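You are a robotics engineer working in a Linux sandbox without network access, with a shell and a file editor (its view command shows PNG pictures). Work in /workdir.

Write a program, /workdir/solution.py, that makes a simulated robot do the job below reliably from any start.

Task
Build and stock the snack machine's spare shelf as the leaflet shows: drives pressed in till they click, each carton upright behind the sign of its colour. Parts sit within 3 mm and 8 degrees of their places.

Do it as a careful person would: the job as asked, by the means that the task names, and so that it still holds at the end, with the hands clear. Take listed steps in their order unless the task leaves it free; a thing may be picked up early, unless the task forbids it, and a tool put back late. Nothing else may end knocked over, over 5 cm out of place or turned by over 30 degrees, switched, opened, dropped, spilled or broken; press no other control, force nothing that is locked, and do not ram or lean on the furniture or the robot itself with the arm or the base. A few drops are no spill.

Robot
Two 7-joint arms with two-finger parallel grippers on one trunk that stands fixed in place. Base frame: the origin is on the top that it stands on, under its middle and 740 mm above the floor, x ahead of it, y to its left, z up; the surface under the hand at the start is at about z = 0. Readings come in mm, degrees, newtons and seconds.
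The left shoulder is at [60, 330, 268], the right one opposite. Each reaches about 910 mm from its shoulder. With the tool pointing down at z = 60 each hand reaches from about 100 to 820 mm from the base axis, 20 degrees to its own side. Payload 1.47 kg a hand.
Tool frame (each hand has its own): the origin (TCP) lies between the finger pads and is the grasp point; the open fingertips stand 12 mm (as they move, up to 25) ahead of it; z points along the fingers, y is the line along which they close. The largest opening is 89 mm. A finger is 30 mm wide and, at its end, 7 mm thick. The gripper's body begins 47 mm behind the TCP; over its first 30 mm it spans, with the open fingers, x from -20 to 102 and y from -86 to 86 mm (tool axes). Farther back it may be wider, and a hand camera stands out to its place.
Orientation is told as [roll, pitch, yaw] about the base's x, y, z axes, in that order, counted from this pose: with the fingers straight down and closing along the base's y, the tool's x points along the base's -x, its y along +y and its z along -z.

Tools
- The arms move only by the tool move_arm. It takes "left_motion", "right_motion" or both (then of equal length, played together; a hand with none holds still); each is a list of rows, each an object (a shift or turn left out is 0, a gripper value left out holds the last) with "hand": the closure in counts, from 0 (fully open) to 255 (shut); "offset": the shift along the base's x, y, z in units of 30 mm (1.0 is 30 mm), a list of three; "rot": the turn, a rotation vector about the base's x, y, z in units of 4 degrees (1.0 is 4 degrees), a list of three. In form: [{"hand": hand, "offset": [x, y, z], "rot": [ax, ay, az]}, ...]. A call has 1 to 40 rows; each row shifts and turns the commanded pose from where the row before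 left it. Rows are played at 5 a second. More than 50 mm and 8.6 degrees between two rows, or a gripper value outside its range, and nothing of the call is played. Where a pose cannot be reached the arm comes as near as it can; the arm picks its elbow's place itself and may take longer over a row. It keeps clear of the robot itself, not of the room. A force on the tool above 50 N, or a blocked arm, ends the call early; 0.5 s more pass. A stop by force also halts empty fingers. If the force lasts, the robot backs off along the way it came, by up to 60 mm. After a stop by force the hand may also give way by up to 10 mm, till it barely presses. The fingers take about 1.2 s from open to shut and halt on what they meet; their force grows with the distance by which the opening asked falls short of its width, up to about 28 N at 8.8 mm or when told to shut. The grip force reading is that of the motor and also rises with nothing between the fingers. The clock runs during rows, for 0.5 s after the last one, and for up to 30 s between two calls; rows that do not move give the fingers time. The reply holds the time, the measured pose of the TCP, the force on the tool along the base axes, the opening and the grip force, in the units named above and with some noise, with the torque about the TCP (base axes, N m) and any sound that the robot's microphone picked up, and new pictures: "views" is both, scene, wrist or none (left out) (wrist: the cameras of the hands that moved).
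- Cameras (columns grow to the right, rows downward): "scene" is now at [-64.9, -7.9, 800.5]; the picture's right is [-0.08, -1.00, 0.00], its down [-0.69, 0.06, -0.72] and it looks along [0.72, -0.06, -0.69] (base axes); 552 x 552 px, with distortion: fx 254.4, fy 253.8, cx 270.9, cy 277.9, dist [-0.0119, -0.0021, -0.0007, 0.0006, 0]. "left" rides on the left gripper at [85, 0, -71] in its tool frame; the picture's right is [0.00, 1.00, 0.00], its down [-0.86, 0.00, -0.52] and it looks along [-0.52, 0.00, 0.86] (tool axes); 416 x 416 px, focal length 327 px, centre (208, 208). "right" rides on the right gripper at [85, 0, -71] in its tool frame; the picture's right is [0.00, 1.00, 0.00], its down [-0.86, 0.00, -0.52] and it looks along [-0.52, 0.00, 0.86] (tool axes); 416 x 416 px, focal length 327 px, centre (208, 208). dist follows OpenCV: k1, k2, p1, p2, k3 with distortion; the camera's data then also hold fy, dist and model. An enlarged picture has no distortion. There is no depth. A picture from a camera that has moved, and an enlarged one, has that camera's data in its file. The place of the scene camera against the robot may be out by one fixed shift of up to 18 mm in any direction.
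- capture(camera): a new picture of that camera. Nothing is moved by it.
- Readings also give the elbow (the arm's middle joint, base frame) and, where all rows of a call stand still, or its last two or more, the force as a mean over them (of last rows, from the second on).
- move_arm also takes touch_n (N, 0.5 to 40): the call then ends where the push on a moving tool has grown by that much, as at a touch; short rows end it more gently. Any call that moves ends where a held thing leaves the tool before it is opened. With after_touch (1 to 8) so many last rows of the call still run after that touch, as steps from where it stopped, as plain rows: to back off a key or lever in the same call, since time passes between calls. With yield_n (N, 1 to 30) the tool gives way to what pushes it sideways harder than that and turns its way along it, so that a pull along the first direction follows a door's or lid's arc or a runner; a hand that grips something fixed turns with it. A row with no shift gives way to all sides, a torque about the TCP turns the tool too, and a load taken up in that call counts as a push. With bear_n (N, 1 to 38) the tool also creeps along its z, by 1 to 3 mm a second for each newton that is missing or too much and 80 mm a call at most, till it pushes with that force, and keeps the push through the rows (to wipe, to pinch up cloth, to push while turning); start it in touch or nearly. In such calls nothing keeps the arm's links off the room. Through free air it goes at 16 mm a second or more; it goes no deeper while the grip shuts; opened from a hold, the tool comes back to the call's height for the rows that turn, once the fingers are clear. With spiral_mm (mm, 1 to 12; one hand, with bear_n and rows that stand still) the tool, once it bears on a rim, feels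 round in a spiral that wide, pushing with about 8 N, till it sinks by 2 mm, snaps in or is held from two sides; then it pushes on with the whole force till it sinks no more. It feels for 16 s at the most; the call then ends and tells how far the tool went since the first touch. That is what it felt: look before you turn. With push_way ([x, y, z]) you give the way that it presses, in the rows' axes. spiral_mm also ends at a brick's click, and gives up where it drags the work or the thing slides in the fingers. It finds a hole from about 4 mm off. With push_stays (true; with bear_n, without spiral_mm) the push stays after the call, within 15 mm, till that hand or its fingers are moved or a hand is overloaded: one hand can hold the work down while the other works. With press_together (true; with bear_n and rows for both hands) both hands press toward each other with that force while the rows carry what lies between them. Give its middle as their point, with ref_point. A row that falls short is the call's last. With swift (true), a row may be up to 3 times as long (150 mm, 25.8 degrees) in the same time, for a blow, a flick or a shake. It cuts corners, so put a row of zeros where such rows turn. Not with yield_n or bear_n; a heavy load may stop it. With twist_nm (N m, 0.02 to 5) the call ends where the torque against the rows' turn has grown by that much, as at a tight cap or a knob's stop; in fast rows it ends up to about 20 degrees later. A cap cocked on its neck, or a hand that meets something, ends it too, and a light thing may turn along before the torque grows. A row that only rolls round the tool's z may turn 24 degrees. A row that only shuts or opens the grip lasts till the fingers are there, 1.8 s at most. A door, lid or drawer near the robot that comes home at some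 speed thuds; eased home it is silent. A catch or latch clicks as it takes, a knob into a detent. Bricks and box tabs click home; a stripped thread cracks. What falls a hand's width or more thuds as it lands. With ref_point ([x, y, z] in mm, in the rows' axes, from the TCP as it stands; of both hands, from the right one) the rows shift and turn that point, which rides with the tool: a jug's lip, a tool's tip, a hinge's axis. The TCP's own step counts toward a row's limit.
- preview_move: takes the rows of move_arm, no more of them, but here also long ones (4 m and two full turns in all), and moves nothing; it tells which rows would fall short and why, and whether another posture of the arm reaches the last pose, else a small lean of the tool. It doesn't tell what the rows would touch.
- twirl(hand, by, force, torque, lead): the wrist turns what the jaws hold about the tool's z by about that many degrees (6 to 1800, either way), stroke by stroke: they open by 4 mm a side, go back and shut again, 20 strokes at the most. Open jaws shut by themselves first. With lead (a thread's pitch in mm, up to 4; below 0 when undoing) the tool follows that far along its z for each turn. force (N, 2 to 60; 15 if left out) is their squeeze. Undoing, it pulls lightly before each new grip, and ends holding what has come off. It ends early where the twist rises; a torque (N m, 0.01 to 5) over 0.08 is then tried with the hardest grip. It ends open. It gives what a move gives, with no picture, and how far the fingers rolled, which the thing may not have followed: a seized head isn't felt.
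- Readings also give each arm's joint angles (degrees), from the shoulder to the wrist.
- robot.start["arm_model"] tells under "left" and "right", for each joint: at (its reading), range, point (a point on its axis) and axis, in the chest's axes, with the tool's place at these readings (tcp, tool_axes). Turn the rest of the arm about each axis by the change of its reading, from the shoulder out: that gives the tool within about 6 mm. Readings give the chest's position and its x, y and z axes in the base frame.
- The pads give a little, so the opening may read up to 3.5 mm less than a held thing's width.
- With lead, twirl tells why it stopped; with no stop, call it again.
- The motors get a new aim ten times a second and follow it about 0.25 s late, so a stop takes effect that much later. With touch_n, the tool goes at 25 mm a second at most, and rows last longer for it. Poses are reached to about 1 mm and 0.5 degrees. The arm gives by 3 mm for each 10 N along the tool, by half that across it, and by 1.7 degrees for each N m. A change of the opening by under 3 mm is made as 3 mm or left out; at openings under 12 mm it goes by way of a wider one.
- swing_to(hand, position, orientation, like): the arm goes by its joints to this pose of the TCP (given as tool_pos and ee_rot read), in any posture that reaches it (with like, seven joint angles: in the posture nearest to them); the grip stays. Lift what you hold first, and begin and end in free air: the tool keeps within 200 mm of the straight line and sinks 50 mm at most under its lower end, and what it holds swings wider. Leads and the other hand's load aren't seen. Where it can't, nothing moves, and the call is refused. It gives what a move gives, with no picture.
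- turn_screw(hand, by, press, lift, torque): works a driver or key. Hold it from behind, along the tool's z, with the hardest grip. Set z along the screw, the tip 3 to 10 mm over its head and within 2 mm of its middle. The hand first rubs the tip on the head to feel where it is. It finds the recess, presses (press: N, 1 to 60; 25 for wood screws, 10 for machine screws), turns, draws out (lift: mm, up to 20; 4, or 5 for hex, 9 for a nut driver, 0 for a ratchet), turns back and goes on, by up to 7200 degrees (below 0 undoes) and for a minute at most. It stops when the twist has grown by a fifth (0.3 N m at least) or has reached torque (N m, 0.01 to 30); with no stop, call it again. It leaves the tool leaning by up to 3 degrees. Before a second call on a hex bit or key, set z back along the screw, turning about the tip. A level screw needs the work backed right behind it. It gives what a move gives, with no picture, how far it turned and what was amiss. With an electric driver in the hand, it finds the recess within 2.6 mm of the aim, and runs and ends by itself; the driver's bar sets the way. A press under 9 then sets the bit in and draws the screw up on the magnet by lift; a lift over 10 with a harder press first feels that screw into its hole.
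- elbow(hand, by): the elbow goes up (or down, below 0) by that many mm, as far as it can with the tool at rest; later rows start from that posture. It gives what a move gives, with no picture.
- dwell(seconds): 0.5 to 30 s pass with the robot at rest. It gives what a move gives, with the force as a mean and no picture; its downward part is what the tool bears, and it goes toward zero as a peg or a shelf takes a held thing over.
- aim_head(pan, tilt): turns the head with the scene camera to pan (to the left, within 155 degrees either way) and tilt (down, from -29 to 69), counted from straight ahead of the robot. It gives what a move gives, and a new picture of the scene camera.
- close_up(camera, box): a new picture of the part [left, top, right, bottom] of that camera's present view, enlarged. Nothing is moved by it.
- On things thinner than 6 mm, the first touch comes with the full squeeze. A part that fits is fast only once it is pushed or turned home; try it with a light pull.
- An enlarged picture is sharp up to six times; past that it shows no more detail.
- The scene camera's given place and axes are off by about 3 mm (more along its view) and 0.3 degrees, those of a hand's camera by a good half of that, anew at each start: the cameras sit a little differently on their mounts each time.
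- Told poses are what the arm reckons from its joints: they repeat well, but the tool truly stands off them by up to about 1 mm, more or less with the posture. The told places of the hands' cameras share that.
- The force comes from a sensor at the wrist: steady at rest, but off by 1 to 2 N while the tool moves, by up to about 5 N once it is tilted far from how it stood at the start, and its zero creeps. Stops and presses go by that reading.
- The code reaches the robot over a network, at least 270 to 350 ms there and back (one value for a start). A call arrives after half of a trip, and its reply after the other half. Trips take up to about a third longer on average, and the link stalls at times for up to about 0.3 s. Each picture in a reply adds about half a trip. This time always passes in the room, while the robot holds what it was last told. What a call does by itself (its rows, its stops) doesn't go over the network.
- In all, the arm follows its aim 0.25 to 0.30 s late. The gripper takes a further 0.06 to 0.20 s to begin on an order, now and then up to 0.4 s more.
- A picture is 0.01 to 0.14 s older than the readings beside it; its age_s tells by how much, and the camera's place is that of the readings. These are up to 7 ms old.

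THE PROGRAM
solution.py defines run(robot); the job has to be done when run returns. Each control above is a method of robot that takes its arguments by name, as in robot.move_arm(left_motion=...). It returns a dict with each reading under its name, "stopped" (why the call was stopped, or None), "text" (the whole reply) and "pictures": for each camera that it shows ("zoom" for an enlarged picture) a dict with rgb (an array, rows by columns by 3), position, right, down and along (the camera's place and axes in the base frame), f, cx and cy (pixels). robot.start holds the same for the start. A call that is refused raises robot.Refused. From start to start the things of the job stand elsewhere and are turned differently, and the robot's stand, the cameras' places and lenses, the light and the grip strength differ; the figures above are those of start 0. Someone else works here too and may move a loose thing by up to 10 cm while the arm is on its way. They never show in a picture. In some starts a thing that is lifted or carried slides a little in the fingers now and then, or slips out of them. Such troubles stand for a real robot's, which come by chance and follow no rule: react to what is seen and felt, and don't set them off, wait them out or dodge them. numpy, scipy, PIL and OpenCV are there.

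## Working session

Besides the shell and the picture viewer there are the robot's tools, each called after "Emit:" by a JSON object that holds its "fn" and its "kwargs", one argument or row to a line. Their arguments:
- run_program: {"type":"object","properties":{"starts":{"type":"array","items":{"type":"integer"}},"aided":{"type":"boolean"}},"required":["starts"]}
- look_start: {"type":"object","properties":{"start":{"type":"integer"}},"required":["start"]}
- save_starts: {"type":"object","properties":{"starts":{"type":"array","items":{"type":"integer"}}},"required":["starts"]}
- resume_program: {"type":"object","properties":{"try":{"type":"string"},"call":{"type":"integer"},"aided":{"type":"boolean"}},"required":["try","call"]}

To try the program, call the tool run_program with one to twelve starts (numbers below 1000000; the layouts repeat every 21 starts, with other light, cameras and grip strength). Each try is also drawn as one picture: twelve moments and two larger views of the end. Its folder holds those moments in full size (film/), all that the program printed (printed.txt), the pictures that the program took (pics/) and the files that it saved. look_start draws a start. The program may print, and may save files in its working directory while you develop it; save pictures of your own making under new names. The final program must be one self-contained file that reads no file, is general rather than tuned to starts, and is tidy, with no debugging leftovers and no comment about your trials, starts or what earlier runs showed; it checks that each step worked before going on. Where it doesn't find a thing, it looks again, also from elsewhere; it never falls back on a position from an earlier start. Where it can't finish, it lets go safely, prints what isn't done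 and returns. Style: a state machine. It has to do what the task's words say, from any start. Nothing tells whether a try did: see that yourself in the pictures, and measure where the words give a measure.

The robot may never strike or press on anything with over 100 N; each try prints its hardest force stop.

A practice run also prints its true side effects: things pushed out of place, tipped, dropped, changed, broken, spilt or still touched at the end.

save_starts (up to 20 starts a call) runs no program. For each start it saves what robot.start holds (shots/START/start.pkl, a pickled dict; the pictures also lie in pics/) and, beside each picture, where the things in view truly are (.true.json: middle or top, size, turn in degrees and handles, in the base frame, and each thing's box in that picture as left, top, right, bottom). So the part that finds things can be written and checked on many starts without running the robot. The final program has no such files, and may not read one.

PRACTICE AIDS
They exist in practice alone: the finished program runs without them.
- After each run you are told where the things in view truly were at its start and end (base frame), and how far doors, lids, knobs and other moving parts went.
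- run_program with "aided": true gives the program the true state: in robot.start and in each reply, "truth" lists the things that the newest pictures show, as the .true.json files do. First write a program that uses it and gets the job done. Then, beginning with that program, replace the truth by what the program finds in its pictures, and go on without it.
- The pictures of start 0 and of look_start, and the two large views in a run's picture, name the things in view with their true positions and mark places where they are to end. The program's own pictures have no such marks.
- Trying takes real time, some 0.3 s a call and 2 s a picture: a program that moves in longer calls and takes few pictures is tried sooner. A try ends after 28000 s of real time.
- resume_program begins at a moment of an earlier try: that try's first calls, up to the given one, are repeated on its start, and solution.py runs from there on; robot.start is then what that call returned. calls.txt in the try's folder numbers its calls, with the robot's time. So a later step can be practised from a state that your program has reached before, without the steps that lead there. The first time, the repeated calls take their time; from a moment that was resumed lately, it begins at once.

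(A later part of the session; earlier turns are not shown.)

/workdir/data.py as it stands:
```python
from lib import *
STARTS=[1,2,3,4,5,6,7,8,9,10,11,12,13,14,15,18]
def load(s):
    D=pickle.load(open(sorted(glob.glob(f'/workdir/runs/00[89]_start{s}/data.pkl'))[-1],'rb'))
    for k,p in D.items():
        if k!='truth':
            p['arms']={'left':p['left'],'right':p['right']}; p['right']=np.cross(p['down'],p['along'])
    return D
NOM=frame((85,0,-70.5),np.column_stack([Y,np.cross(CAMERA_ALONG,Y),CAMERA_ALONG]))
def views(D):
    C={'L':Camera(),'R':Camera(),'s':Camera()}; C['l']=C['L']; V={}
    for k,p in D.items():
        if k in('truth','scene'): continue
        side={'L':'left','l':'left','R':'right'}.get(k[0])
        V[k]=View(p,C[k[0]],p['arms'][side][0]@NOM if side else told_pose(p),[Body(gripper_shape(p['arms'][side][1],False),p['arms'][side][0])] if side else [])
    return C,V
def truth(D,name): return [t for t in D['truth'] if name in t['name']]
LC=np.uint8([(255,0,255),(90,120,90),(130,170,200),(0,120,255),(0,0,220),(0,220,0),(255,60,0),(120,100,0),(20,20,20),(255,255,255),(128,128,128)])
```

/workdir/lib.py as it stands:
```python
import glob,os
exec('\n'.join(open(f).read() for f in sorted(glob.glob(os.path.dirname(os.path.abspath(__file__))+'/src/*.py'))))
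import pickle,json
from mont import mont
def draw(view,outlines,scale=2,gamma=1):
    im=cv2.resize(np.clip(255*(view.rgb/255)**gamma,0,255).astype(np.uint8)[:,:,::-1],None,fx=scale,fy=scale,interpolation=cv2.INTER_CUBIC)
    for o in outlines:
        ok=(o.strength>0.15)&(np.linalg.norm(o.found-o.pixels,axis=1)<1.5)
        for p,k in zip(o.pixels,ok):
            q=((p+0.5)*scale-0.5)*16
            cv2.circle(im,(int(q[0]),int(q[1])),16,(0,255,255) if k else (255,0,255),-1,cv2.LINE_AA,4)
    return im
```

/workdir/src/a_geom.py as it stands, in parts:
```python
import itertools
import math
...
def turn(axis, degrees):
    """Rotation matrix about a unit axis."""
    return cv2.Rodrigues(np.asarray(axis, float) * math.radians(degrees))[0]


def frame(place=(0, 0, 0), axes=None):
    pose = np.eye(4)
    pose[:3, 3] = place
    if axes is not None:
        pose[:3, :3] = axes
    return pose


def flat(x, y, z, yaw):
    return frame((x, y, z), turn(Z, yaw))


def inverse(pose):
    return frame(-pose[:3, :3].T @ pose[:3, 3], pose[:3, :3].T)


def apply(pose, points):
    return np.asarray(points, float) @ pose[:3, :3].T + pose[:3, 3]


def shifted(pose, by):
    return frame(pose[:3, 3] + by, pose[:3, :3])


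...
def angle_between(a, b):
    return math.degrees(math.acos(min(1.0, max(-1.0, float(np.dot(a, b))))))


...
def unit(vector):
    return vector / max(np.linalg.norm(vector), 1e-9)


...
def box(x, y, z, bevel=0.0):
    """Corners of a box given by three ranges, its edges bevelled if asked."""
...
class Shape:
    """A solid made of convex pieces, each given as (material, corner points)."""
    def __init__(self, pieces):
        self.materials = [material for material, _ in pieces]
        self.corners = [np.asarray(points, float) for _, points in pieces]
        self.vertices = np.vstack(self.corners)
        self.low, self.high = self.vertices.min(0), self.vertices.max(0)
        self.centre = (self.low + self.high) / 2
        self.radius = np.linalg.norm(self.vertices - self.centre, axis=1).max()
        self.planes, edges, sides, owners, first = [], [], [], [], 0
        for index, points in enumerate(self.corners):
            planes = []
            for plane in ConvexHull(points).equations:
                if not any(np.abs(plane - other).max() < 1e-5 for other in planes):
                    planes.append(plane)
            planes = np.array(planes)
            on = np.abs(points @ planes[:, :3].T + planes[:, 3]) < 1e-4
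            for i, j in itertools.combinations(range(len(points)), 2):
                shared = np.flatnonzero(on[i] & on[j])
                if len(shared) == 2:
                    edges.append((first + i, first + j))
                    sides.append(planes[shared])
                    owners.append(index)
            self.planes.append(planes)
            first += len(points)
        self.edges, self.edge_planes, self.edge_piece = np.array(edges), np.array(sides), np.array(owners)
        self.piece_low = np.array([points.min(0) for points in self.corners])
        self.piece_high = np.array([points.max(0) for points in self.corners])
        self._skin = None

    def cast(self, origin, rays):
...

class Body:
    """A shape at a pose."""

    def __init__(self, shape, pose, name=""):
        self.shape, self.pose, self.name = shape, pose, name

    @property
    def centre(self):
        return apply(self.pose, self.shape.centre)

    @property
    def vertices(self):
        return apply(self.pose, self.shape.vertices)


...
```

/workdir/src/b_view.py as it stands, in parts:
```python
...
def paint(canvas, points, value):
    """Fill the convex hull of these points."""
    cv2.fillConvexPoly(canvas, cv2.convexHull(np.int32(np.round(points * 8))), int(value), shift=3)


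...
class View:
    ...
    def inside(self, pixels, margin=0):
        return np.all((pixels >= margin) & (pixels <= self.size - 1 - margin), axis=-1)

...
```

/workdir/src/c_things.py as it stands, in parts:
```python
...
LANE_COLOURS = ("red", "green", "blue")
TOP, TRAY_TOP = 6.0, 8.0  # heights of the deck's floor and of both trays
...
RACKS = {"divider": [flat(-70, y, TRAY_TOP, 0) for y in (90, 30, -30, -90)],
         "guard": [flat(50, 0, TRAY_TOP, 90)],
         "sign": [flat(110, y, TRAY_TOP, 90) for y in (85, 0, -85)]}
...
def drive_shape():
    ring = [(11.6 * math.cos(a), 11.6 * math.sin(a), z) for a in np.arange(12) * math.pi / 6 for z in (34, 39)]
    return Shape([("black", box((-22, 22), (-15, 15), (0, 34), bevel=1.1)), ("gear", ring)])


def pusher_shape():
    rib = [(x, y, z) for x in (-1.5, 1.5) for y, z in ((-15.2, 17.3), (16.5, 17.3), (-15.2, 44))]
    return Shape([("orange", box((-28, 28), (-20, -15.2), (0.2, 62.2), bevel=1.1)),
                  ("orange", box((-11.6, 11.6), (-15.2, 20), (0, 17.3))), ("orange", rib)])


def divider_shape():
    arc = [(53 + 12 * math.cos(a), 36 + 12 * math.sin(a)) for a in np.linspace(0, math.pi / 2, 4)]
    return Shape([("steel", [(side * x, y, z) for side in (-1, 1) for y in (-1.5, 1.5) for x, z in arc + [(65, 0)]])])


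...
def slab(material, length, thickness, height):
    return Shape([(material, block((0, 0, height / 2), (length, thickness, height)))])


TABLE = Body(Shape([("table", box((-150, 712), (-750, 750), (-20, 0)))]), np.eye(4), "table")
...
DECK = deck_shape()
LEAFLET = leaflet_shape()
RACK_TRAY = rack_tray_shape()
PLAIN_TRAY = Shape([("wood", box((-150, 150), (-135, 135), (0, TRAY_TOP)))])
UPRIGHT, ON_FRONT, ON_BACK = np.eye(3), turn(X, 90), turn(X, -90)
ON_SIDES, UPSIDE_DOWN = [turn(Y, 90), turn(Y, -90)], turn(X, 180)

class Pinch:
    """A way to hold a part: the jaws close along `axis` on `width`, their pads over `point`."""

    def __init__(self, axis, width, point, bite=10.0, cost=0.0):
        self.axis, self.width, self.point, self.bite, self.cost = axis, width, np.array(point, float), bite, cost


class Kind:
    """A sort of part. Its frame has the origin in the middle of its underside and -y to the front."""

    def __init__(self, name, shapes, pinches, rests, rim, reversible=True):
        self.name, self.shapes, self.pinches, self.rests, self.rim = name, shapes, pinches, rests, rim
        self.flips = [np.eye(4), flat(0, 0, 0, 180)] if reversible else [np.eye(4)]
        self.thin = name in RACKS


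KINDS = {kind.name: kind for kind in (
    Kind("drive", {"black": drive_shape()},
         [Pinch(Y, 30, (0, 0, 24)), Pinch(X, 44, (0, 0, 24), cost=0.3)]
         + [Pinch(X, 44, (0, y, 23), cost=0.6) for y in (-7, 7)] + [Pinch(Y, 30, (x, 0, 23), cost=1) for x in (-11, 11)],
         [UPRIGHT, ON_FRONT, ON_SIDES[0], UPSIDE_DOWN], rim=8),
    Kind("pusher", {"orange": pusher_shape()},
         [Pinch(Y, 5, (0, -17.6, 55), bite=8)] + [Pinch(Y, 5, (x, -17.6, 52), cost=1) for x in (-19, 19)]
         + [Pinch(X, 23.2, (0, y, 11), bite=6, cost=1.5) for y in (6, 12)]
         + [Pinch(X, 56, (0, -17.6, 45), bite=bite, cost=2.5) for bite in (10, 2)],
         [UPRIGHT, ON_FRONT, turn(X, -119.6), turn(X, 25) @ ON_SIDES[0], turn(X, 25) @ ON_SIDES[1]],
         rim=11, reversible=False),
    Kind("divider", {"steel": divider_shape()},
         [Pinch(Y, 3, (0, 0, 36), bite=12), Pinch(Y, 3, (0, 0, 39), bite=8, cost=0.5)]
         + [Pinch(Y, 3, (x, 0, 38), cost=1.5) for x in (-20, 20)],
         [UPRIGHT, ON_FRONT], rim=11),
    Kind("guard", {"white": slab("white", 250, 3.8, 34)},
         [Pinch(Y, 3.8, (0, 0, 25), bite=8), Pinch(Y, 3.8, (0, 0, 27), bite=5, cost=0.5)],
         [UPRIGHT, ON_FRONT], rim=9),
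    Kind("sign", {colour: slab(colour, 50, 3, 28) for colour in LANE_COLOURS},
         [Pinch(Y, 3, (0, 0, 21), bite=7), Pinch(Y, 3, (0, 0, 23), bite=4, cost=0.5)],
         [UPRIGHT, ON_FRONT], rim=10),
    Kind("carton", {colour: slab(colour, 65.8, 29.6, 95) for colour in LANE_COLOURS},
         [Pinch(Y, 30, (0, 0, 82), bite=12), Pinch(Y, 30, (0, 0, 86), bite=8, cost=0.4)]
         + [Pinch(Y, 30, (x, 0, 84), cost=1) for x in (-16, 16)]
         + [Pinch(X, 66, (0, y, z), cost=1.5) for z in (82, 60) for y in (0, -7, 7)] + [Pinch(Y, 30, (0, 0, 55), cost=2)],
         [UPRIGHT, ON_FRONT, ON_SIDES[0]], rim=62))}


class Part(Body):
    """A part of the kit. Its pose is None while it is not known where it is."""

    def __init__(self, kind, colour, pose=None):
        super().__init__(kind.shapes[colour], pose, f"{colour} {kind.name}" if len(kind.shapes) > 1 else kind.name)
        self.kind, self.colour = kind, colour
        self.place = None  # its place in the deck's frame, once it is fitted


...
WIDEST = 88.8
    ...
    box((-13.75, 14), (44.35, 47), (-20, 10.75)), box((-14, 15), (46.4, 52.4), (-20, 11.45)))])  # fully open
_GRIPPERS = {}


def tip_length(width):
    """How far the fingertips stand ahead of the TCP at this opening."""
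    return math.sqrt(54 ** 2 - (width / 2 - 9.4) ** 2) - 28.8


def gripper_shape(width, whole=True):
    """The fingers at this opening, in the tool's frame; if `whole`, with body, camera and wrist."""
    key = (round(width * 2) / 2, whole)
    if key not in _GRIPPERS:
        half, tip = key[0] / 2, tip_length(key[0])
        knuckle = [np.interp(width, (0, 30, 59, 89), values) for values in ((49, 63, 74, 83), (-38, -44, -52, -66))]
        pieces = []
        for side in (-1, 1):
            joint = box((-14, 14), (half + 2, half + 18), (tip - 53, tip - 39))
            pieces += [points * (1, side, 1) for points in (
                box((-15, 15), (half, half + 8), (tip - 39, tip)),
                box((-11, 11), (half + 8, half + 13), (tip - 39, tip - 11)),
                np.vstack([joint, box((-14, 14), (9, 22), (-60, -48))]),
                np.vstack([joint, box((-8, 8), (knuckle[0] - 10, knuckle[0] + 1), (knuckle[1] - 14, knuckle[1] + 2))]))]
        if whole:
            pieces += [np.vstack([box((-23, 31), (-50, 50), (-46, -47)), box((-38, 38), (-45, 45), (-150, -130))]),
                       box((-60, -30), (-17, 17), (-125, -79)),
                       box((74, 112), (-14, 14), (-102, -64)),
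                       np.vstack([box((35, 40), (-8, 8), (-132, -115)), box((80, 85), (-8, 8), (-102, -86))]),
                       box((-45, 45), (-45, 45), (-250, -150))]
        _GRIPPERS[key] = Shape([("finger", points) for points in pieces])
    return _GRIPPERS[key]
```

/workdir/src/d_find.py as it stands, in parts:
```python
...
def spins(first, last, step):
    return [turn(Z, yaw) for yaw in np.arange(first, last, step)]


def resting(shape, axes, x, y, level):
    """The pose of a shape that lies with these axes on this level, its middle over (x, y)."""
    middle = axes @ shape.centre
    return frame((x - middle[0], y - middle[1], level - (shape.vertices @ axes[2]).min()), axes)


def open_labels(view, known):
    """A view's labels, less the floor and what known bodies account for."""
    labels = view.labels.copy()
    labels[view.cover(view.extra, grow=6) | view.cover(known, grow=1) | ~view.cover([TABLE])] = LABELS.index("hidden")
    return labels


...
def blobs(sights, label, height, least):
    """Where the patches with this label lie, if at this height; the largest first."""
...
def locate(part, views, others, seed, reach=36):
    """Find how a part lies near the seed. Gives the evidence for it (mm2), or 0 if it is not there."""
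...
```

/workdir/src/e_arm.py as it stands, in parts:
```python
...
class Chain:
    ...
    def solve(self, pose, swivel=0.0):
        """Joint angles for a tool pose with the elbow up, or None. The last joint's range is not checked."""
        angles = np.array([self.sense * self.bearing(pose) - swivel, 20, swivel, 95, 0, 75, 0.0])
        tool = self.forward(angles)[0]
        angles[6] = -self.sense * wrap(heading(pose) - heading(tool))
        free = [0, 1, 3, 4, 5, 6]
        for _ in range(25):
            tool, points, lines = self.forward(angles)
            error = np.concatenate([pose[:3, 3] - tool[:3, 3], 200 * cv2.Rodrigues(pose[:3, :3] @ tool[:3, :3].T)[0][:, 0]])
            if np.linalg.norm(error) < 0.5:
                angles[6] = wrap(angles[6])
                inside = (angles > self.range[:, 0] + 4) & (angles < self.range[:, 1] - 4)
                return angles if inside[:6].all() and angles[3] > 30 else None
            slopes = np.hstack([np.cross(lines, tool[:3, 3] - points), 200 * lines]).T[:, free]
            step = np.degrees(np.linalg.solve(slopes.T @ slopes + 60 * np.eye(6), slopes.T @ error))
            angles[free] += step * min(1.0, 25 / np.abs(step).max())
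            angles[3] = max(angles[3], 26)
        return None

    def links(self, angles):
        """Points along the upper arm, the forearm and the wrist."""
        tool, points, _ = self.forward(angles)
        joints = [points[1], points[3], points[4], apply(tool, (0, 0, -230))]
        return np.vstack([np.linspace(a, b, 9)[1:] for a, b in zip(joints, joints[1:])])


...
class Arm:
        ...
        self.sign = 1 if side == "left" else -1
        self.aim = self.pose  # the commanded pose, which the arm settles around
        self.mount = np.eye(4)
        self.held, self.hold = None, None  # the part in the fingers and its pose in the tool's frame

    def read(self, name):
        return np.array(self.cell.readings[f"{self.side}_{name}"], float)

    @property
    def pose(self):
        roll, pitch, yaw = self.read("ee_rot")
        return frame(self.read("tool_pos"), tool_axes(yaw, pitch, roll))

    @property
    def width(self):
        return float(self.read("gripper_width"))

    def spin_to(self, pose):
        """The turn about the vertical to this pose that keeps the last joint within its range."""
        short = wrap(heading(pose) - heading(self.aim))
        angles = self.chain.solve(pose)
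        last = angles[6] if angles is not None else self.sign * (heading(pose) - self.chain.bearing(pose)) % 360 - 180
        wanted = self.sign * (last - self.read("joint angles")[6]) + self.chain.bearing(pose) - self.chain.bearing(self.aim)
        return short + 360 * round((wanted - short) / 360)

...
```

```bash
cd /workdir && python - <<'E'
s=open('src/c_things.py').read()
a=s.index('class Pinch:'); b=s.index('class Part(Body)')
s=s[:a]+'''class Kind:
    """A sort of part. Its frame has the origin in the middle of its underside and -y to the front.

    Each of its `faces` is a pair of flats to pinch: (axis across them, ranges of the box between them, dislike).
    `rests` are the ways it can lie, and `rim` is how far it has to sink to reach its place.
    """

    def __init__(self, name, shapes, faces, rests, rim, reversible=True):
        self.name, self.shapes, self.faces, self.rests, self.rim = name, shapes, faces, rests, rim
        self.flips = [np.eye(4), flat(0, 0, 0, 180)] if reversible else [np.eye(4)]
        self.thin = name in RACKS


def flats(shape, *dislikes):
    """The pairs of faces of a shape's first piece, across x, y and z."""
    ranges = np.column_stack([shape.piece_low[0], shape.piece_high[0]])
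    return [(axis, ranges, dislike) for axis, dislike in enumerate(dislikes) if dislike is not None]


DRIVE, PUSHER, DIVIDER, GUARD = drive_shape(), pusher_shape(), divider_shape(), slab("white", 250, 3.8, 34)
SIGNS = {colour: slab(colour, 50, 3, 28) for colour in LANE_COLOURS}
CARTONS = {colour: slab(colour, 65.8, 29.6, 95) for colour in LANE_COLOURS}
KINDS = {kind.name: kind for kind in (
    Kind("drive", {"black": DRIVE}, flats(DRIVE, 0.2, 0) + [(2, np.array([(-9, 9), (-9, 9), (0, 39)]), 1)],
         [UPRIGHT, ON_FRONT, ON_SIDES[0], UPSIDE_DOWN], rim=8),
    Kind("pusher", {"orange": PUSHER}, flats(PUSHER, 1.5, 0) + [(0, np.array([(-11.6, 11.6), (-15, 20), (0, 17.3)]), 0.5)],
         [UPRIGHT, ON_FRONT, turn(X, -119.6), turn(X, 25) @ ON_SIDES[0], turn(X, 25) @ ON_SIDES[1]],
         rim=13, reversible=False),
    Kind("divider", {"steel": DIVIDER}, flats(DIVIDER, None, 0), [UPRIGHT, ON_FRONT], rim=11),
    Kind("guard", {"white": GUARD}, flats(GUARD, None, 0), [UPRIGHT, ON_FRONT], rim=9),
    Kind("sign", SIGNS, flats(SIGNS["red"], None, 0), [UPRIGHT, ON_FRONT], rim=10),
    Kind("carton", CARTONS, flats(CARTONS["red"], 1, 0), [UPRIGHT, ON_FRONT, ON_SIDES[0]], rim=62))}


'''+s[b:]
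open('src/c_things.py','w').write(s)

s=open('src/a_geom.py').read()
s=s.replace('''        self._skin = None
''','')
a=s.index('    @property\n    def skin'); b=s.index('class Body')
s=s[:a]+'''    @functools.cached_property
    def skin(self):
        """Points all over the surface, a few mm apart."""
        lines = [np.linspace(a, b, int(np.linalg.norm(b - a) / 3) + 2) for a, b in self.vertices[self.edges]]
        for planes, low, high in zip(self.planes, self.piece_low, self.piece_high):
            grid = np.stack(np.meshgrid(*[np.arange(a, b + 8, 8) for a, b in zip(low, high)]), -1).reshape(-1, 3)
            heights = grid @ planes[:, :3].T + planes[:, 3]
            near = np.abs(heights.max(1)) < 4
            points = grid[near] - planes[heights[near].argmax(1), :3] * heights[near].max(1)[:, None]
            lines.append(points[(points @ planes[:, :3].T + planes[:, 3]).max(1) < 0.01])
        return np.vstack(lines)


'''+s[b:]
s=s.replace('import itertools','import functools\nimport itertools')
open('src/a_geom.py','w').write(s)

s=open('src/c_things.py').read()
a=s.index('def gripper_shape'); 
s=s[:a]+'''@functools.cache
def finger_shape(width):
    """The fingers with their links at this opening, in the tool's frame."""
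    half, tip = width / 2, tip_length(width)
    knuckle = [np.interp(width, (0, 30, 59, 89), values) for values in ((49, 63, 74, 83), (-38, -44, -52, -66))]
    joint = box((-14, 14), (half + 2, half + 18), (tip - 53, tip - 39))
    pieces = [box((-15, 15), (half, half + 8), (tip - 39, tip)),
              box((-11, 11), (half + 8, half + 13), (tip - 39, tip - 11)),
              np.vstack([joint, box((-14, 14), (9, 22), (-60, -48))]),
              np.vstack([joint, box((-8, 8), (knuckle[0] - 10, knuckle[0] + 1), (knuckle[1] - 14, knuckle[1] + 2))])]
    return Shape([("finger", points * (1, side, 1)) for side in (-1, 1) for points in pieces])


@functools.cache
def gripper_points(width, opening):
    """Points of the whole gripper as its fingers move between these two openings."""
    return np.vstack([finger_shape(width).skin, finger_shape(opening).skin, HAND.skin])
'''
s=s.replace('''_GRIPPERS = {}
''','''HAND = Shape([("finger", points) for points in (  # palm, plug, camera, bracket and wrist, with a little to spare
    np.vstack([box((-25, 33), (-52, 52), (-45, -46)), box((-41, 41), (-48, 48), (-150, -130))]),
    box((-63, -30), (-20, 20), (-128, -76)),
    box((71, 115), (-17, 17), (-105, -61)),
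    np.vstack([box((35, 40), (-10, 10), (-134, -113)), box((80, 85), (-10, 10), (-104, -84))]),
    box((-50, 50), (-50, 50), (-250, -150), bevel=12))])
''')
open('src/c_things.py','w').write(s)
s=open('data.py').read()
s=s.replace("gripper_shape(p['arms'][side][1],False)","finger_shape(round(p['arms'][side][1]))")
open('data.py','w').write(s)
s=open('src/e_arm.py').read()
s=s.replace('''        """Joint angles for a tool pose with the elbow up, or None. The last joint's range is not checked."""
''','''        """Joint angles for a tool pose with the elbow up, or None."""
        if np.linalg.norm(apply(pose, (0, 0, -230)) - self.shoulder) > 800:
            return None
''')
s=s.replace("return angles if inside[:6].all() and angles[3] > 30 else None","return angles if inside[:6].all() and abs(angles[6]) < 168 and angles[3] > 30 else None")
open('src/e_arm.py','w').write(s)
E
cat > src/f_plan.py <<'E'

# ---------------------------------------------------------------- planning

class Relief:
    """The heights of bodies over the table, on a grid of 1 mm."""

    CORNER, SIZE = np.array([0, -850]), np.array([950, 1700])

    def __init__(self, bodies):
        self.heights, self.widened = np.zeros(self.SIZE, np.float32), {}
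        for body in bodies:
            for corners, planes in zip(body.shape.corners, body.shape.planes):
                self.add(apply(body.pose, corners), planes @ inverse(body.pose))

    def add(self, corners, planes):
        low = np.clip(np.floor(corners[:, :2].min(0) - self.CORNER), 0, self.SIZE - 1).astype(int)
        high = np.clip(np.ceil(corners[:, :2].max(0) - self.CORNER), 0, self.SIZE - 1).astype(int) + 1
        x, y = np.ogrid[low[0]:high[0], low[1]:high[1]]
        top = np.full(high - low, corners[:, 2].max())
        for a, b, c, d in planes[planes[:, 2] > 0.2]:
            top = np.minimum(top, -(a * (x + self.CORNER[0]) + b * (y + self.CORNER[1]) + d) / c)
        under = np.zeros(high - low, np.uint8)
        paint(under, (corners[:, :2] - self.CORNER - low)[:, ::-1], 1)
        patch = self.heights[low[0]:high[0], low[1]:high[1]]
        np.maximum(patch, top * under, out=patch, casting="unsafe")

    def under(self, points, margin):
        """The greatest height within this margin of each point."""
        if margin not in self.widened:
            outline = cv2.MORPH_ELLIPSE if margin < 10 else cv2.MORPH_RECT
            self.widened[margin] = cv2.dilate(self.heights, cv2.getStructuringElement(outline, (2 * margin + 1,) * 2))
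        cells = np.clip(points[:, :2] - self.CORNER + 0.5, 0, self.SIZE - 1).astype(int)
        return self.widened[margin][cells[:, 0], cells[:, 1]]

    def room(self, points, margin):
        return float((points[:, 2] - self.under(points, margin)).min())

    def tightness(self, points):
        """What it costs to bring these points down from above; infinite if they would touch something."""
        cost = math.inf
        for margin, price in ((1, 2.5), (3, 0.7), (5, 0.25), (9, 0.0)):
            if self.room(points, margin) < 1.5:
                break
            cost = price
        return cost


class Hold:
    """A way to hold a part: `tool` is the tool's pose in the part's frame."""

    def __init__(self, tool, width, cost):
        self.tool, self.width, self.cost = tool, width, cost

    def opening(self, gap):
        return round(min(max(self.width + 2 * gap, 13), WIDEST))


@functools.cache
def holds_for(kind):
    """Pinches all round each pair of faces, with their cost: small or lopsided contacts cost more."""
    holds, middle = [], next(iter(kind.shapes.values())).centre
    for index, ranges, dislike in kind.faces:
        axis, width, centre = np.eye(3)[index], round(np.ptp(ranges[index])), ranges.mean(1)
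        lines = [np.arange(a + 0.5, b, 1.0) if k != index else centre[k:k + 1] for k, (a, b) in enumerate(ranges)]
        face = np.stack(np.meshgrid(*lines), -1).reshape(-1, 3) - centre
        for angle in range(0, 360, 10):
            ahead = turn(axis, angle) @ (Y if index == 2 else -Z)
            aside = np.cross(axis, ahead)
            along, across = face @ ahead, face @ aside
            for offset in np.array([0, -0.3, 0.3, -0.7, 0.7]) * min(across.max(), 60):
                strip = np.abs(across - offset) < 14
                for depth in (9, 14, 20, 27):
                    tip = along[strip].min() + depth
                    touch = face[strip & (along < tip - 1)]
                    if len(touch) < 60 or tip > along.max() + 6:
                        continue
                    lopsided = abs((touch.mean(0) + centre - middle) @ aside)
                    place = centre + aside * offset + ahead * (tip - tip_length(width))
                    holds += [Hold(frame(place, np.column_stack([aside * side, axis * side, ahead])), width,
                                   dislike + 200 / len(touch) + lopsided / 20 + abs(offset) / 40) for side in (1, -1)]
    return holds


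def tilt_of(tool):
    return angle_between(tool[:3, 2], -Z)


def way_out(tool):
    """The direction in which open fingers leave a part: as nearly upward as lies between them."""
    return unit(Z - tool[:3, 1] * tool[2, 1])


class Transfer:
    """One carry: an arm takes the part with a hold and puts it down at a pose, which may be its place."""

    def __init__(self, arm, hold, take_opening, leave_opening, target, cost):
        self.arm, self.hold, self.target, self.cost = arm, hold, target, cost
        self.take_opening, self.leave_opening = take_opening, leave_opening
        self.final = False


class Planner:
    """Plans how to bring one part to its place past the other bodies, setting it down on the way if need be."""

    GOOD_ENOUGH, EXTRA_CARRY, STEEPEST = 4.0, 2.0, 72

    def __init__(self, part, arms, others, leaflet, goals, spots, shunned=()):
        self.part, self.arms, self.leaflet, self.goals = part, arms, leaflet, goals
        self.relief = Relief(others)
        self.holds = [hold for hold in holds_for(part.kind) if hold not in shunned]
        self.tools = np.array([hold.tool for hold in self.holds])
        self.costs = np.array([hold.cost for hold in self.holds])
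        self.spots = spots
        self.known = {}

    def rough(self, pose, comfort):
        """For each hold, the cost of its tilt with the part at this pose."""
        tilts = np.degrees(np.arccos(np.clip(-self.tools[:, :3, 2] @ pose[2, :3], -1, 1)))
        askew = np.abs(self.tools[:, :3, 1] @ pose[2, :3])
        return np.where((tilts < self.STEEPEST) & (askew < 0.6), (tilts / comfort) ** 2, np.inf)

    def clears_part(self, pose, tool, hold, opening):
        """Whether the gripper gets to and from the hold without brushing the part itself."""
        shape, out = self.part.shape, way_out(tool) @ pose[:3, :3]
        fingers, shut = (apply(hold.tool, finger_shape(width).skin) for width in (opening, hold.width + 2))
        return (shape.gap(shut, 3) > 0.3 and shape.gap(apply(hold.tool, HAND.skin), 3) > 1
                and HAND.gap(apply(inverse(hold.tool), shape.skin), 3) > 1
                and all(shape.gap(fingers + out * rise, 3) > 1.5 for rise in (0, 6, 12, 20, 30, 45)))

    def room_for(self, pose, hold, gaps):
        """The cost and the opening for the gripper to be at the part at this pose."""
        key = (pose.tobytes(), hold, gaps)
        if key not in self.known:
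            tool, options = pose @ hold.tool, []
            for gap, price in gaps:
                points = apply(tool, gripper_points(hold.width, hold.opening(gap)))
                if abs(tool[2, 1]) > 0.05:
                    points = np.vstack([points, points + 30 * way_out(tool)])
                options.append((price + self.relief.tightness(points), hold.opening(gap)))
            self.known[key] = next((option for option in sorted(options) if option[0] < math.inf
                                    and self.clears_part(pose, tool, hold, option[1])), (math.inf, None))
        return self.known[key]

    def reach_cost(self, arm, pose, hold, rise):
        key = (pose.tobytes(), hold, arm, rise)
        if key not in self.known:
            tool = pose @ hold.tool
            self.known[key] = arm.strain(tool, self.leaflet)
            if self.known[key] < math.inf:
                self.known[key] = max(self.known[key], arm.strain(shifted(tool, Z * rise), self.leaflet))
        return self.known[key]

    def transfer(self, start, targets, comfort, limit=math.inf):
        """The cheapest carry from a pose to one of the targets, if there is one below the limit."""
        best, taking = None, self.costs + self.rough(start, 35)
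        bounds = np.array([taking + self.rough(target, comfort) for target in targets])
        for which, index in zip(*np.unravel_index(np.argsort(bounds, axis=None), bounds.shape)):
            hold, target, cost = self.holds[index], targets[which], bounds[which, index]
            if cost >= limit:
                break
            take, take_opening = self.room_for(start, hold, ((8, 0), (4, 0.6)))
            if cost + take >= limit:
                continue
            leave, leave_opening = self.room_for(target, hold, ((6, 0), (3.5, 0.2)))
            for arm in self.arms:
                total = cost + take + leave + (0.0 if arm.sign * (start[1, 3] - target[1, 3]) > 0 else 0.5)
                if total < limit:
                    total += self.reach_cost(arm, start, hold, 70)
                if total < limit:
                    total += self.reach_cost(arm, target, hold, self.part.kind.rim + 30)
                if total < limit:
                    best, limit = Transfer(arm, hold, take_opening, leave_opening, target, total), total - 0.02
        return best

    def stages(self, axes):
        """Poses with these axes, turned every way, on the free spots."""
        for x, y in self.spots:
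            level = float(self.relief.under(np.array([[x, y]]), 1)[0])
            poses = [resting(self.part.shape, spin @ axes, x, y, level) for spin in spins(0, 360, 30)]
            feet = np.vstack([apply(pose, self.part.shape.vertices) for pose in poses])
            if level <= TRAY_TOP and np.ptp([*self.relief.under(feet, 12), *self.relief.under(feet, 1), level]) < 1:
                yield poses

    def plan(self, start, carries=3):
        """The first carry of the cheapest way found; its cost is that of the whole way."""
        best = self.transfer(start, self.goals, 15, 12)
        if best:
            best.final = True
        if carries == 1 or self.part.kind.thin or best and best.cost < self.GOOD_ENOUGH:
            return best
        rests = sorted(self.part.kind.rests + [ON_BACK, ON_SIDES[1]], key=lambda rest: -rest[2] @ start[2, :3])
        options = [(UPRIGHT, 1)] + [(rests[0], carries - 1)] * (rests[0] is not UPRIGHT and carries > 2)
        options += [(rest, 2) for rest in self.part.kind.rests[1:3] if carries > 2 and rest is not rests[0]]
        for axes, further in options:
            found = 0
            for poses in itertools.islice(self.stages(axes), 40):
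                first = self.transfer(start, poses, 35, (best.cost if best else 30) - self.EXTRA_CARRY - 0.5)
                rest = first and self.plan(first.target, further)
                if rest and (not best or first.cost + rest.cost + self.EXTRA_CARRY < best.cost):
                    best, first.cost = first, first.cost + rest.cost + self.EXTRA_CARRY
                found += bool(rest)
                if found == (5 if further == 1 else 2):
                    break
            if best and best.cost < 11:
                break
        return best
E
python - <<'E'
s=open('/workdir/src/e_arm.py').read()
s=s.replace('''    def spin_to(self, pose):''','''    def strain(self, pose, leaflet):
        """What it costs the arm to hold this pose; infinite if it is out of reach or too near the leaflet."""
        angles = self.chain.solve(pose)
        if angles is None:
            return math.inf
        gap = leaflet.shape.gap(apply(inverse(leaflet.pose), self.chain.links(angles)), 100)
        return math.inf if gap < 68 else max(0, 45 - angles[3]) / 20 + (100 - gap) / 50

    def spin_to(self, pose):''')
open('/workdir/src/e_arm.py','w').write(s)
E
cat > sim.py <<'E'
from data import *
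import time,sys
np.set_printoptions(suppress=True,precision=1,linewidth=170)
cal=pickle.load(open('cal.pkl','rb'))
class R: pass
def world(s):
    D=load(s); C,V=views(D); mounts,dp,tp,lp=cal[s]
    for k in mounts: C[k].mount=mounts[k]
    deck=Body(DECK,dp,'deck'); trays=[Body(PLAIN_TRAY,tp[0],'tray'),Body(RACK_TRAY,tp[1],'rack')]; lf=Body(LEAFLET,lp,'leaflet')
    known=[TABLE,deck,lf]+trays; parts=[]; vs=[V['LA'],V['LB']]; notes=[]
    for kn,col,lab,h,n in [('carton',c,c,70,1) for c in LANE_COLOURS]+[('pusher','orange','orange',35,3),('drive','black','dark',30,3)]:
        bad=[]
        while n:
            S=[(v,open_labels(v,[deck,lf]+parts)) for v in vs]
            seeds=[p for p in blobs(S,lab,h,200) if all(np.linalg.norm(p-b)>20 for b in bad)]
            if not seeds: print('MISSING',kn); break
            p=Part(KINDS[kn],col); e=locate(p,vs,known+parts,seeds[0]); notes.append((kn[0],p.note))
            if not e or p.pose[0,3]<330: bad.append(seeds[0]); notes.append('X'); continue
            parts.append(p); n-=1
    for kn,cols in (('divider',['steel']*4),('guard',['white']),('sign',['blue','green','red'])):
        for slot,col in zip(RACKS[kn],cols):
            p=Part(KINDS[kn],col,trays[1].pose@slot); parts.append(p)
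    return D,V,deck,trays,lf,parts,notes
if __name__=='__main__':
    W={}
    for s in STARTS:
        D,V,deck,trays,lf,parts,notes=world(s); print(s,' '.join(str(n) if n=='X' else '%s%s'%(n[0],'%.2f/%.2f'%n[1] if n[1] else '') for n in notes))
        W[s]=(deck.pose,[t.pose for t in trays],lf.pose,[(p.kind.name,p.colour,p.pose) for p in parts])
    pickle.dump(W,open('worlds.pkl','wb'))
E
python sim.py
```

```text
1 c0.89/0.75 c0.88/0.55 c0.88/0.46 p0.97/0.88 p1.00/0.79 p1.00/0.80 d0.97/0.69 d0.48/0.34 X d0.91/0.87 d0.98/0.79
2 c0.93/0.72 c0.95/0.63 c0.92/0.53 p1.00/0.93 p0.95/0.63 p1.00/0.78 d1.00/0.85 d0.93/0.87 d0.97/0.88
3 c0.90/0.69 c0.74/0.48 c0.81/0.44 p0.90/0.85 p0.97/0.75 p0.96/0.65 d0.91/0.92 d0.98/0.72 d0.92/0.82
4 c0.90/0.71 c0.90/0.57 c0.88/0.45 p1.00/0.84 p0.99/0.83 p0.98/0.82 d0.85/0.75 d0.69/0.75 d0.98/0.67
5 c0.90/0.74 c0.89/0.62 c0.88/0.52 p1.00/0.82 p0.90/0.82 p1.00/0.78 d0.90/0.93 d0.94/0.88 d1.00/0.82
6 c0.93/0.74 c0.92/0.60 c0.88/0.51 p0.97/0.91 p1.00/0.77 p0.95/0.84 d0.97/1.03 d0.91/1.00 d0.46/0.46 X d1.00/0.84
7 c0.88/0.74 c0.89/0.55 c0.96/0.53 p0.98/0.88 p1.00/0.83 p1.00/0.75 d0.96/0.70 d0.92/0.91 d0.97/0.78
8 c0.90/0.74 c0.89/0.57 c0.87/0.49 p1.00/0.85 p0.96/0.84 p0.99/0.83 d0.99/0.63 d0.93/0.61 d0.98/0.82
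9 c0.90/0.72 c0.90/0.56 c0.84/0.47 p1.00/0.88 p1.00/0.81 p0.94/0.56 d0.90/0.42 d0.92/0.73 d0.98/0.75
10 c0.90/0.74 c0.88/0.63 c0.88/0.49 p0.99/0.86 p1.00/0.81 p0.99/0.84 d0.95/0.81 d0.98/0.88 d0.36/0.42 X d1.00/0.82
11 c0.88/0.72 c0.88/0.60 c0.84/0.51 p1.00/0.78 p1.00/0.77 p0.96/0.70 d0.95/0.75 d1.00/0.80 d0.98/0.88
12 c0.88/0.71 c0.90/0.59 c0.88/0.49 p1.00/0.87 p1.00/0.86 p1.00/0.79 d0.97/0.91 d1.00/0.85 d0.43/0.57 X d1.00/0.76
13 c0.92/0.73 c0.90/0.65 c0.88/0.52 p1.00/0.89 p1.00/0.83 p1.00/0.62 d0.84/0.71 d0.99/0.81 d0.98/0.92
14 c0.82/0.73 c0.92/0.61 c0.89/0.49 p0.92/0.91 p0.95/0.84 p0.91/0.82 d0.86/0.54 d0.99/0.86 d1.00/0.76
15 c0.78/0.75 c0.69/0.55 c0.75/0.47 p0.91/0.81 p0.93/0.83 p0.91/0.83 d0.84/0.67 d0.91/0.82 d0.91/0.80
18 c0.88/0.69 c1.00/0.63 c0.92/0.46 p0.99/0.91 p1.00/0.82 p1.00/0.72 d1.00/0.86 d1.00/0.94 d0.92/0.92
```

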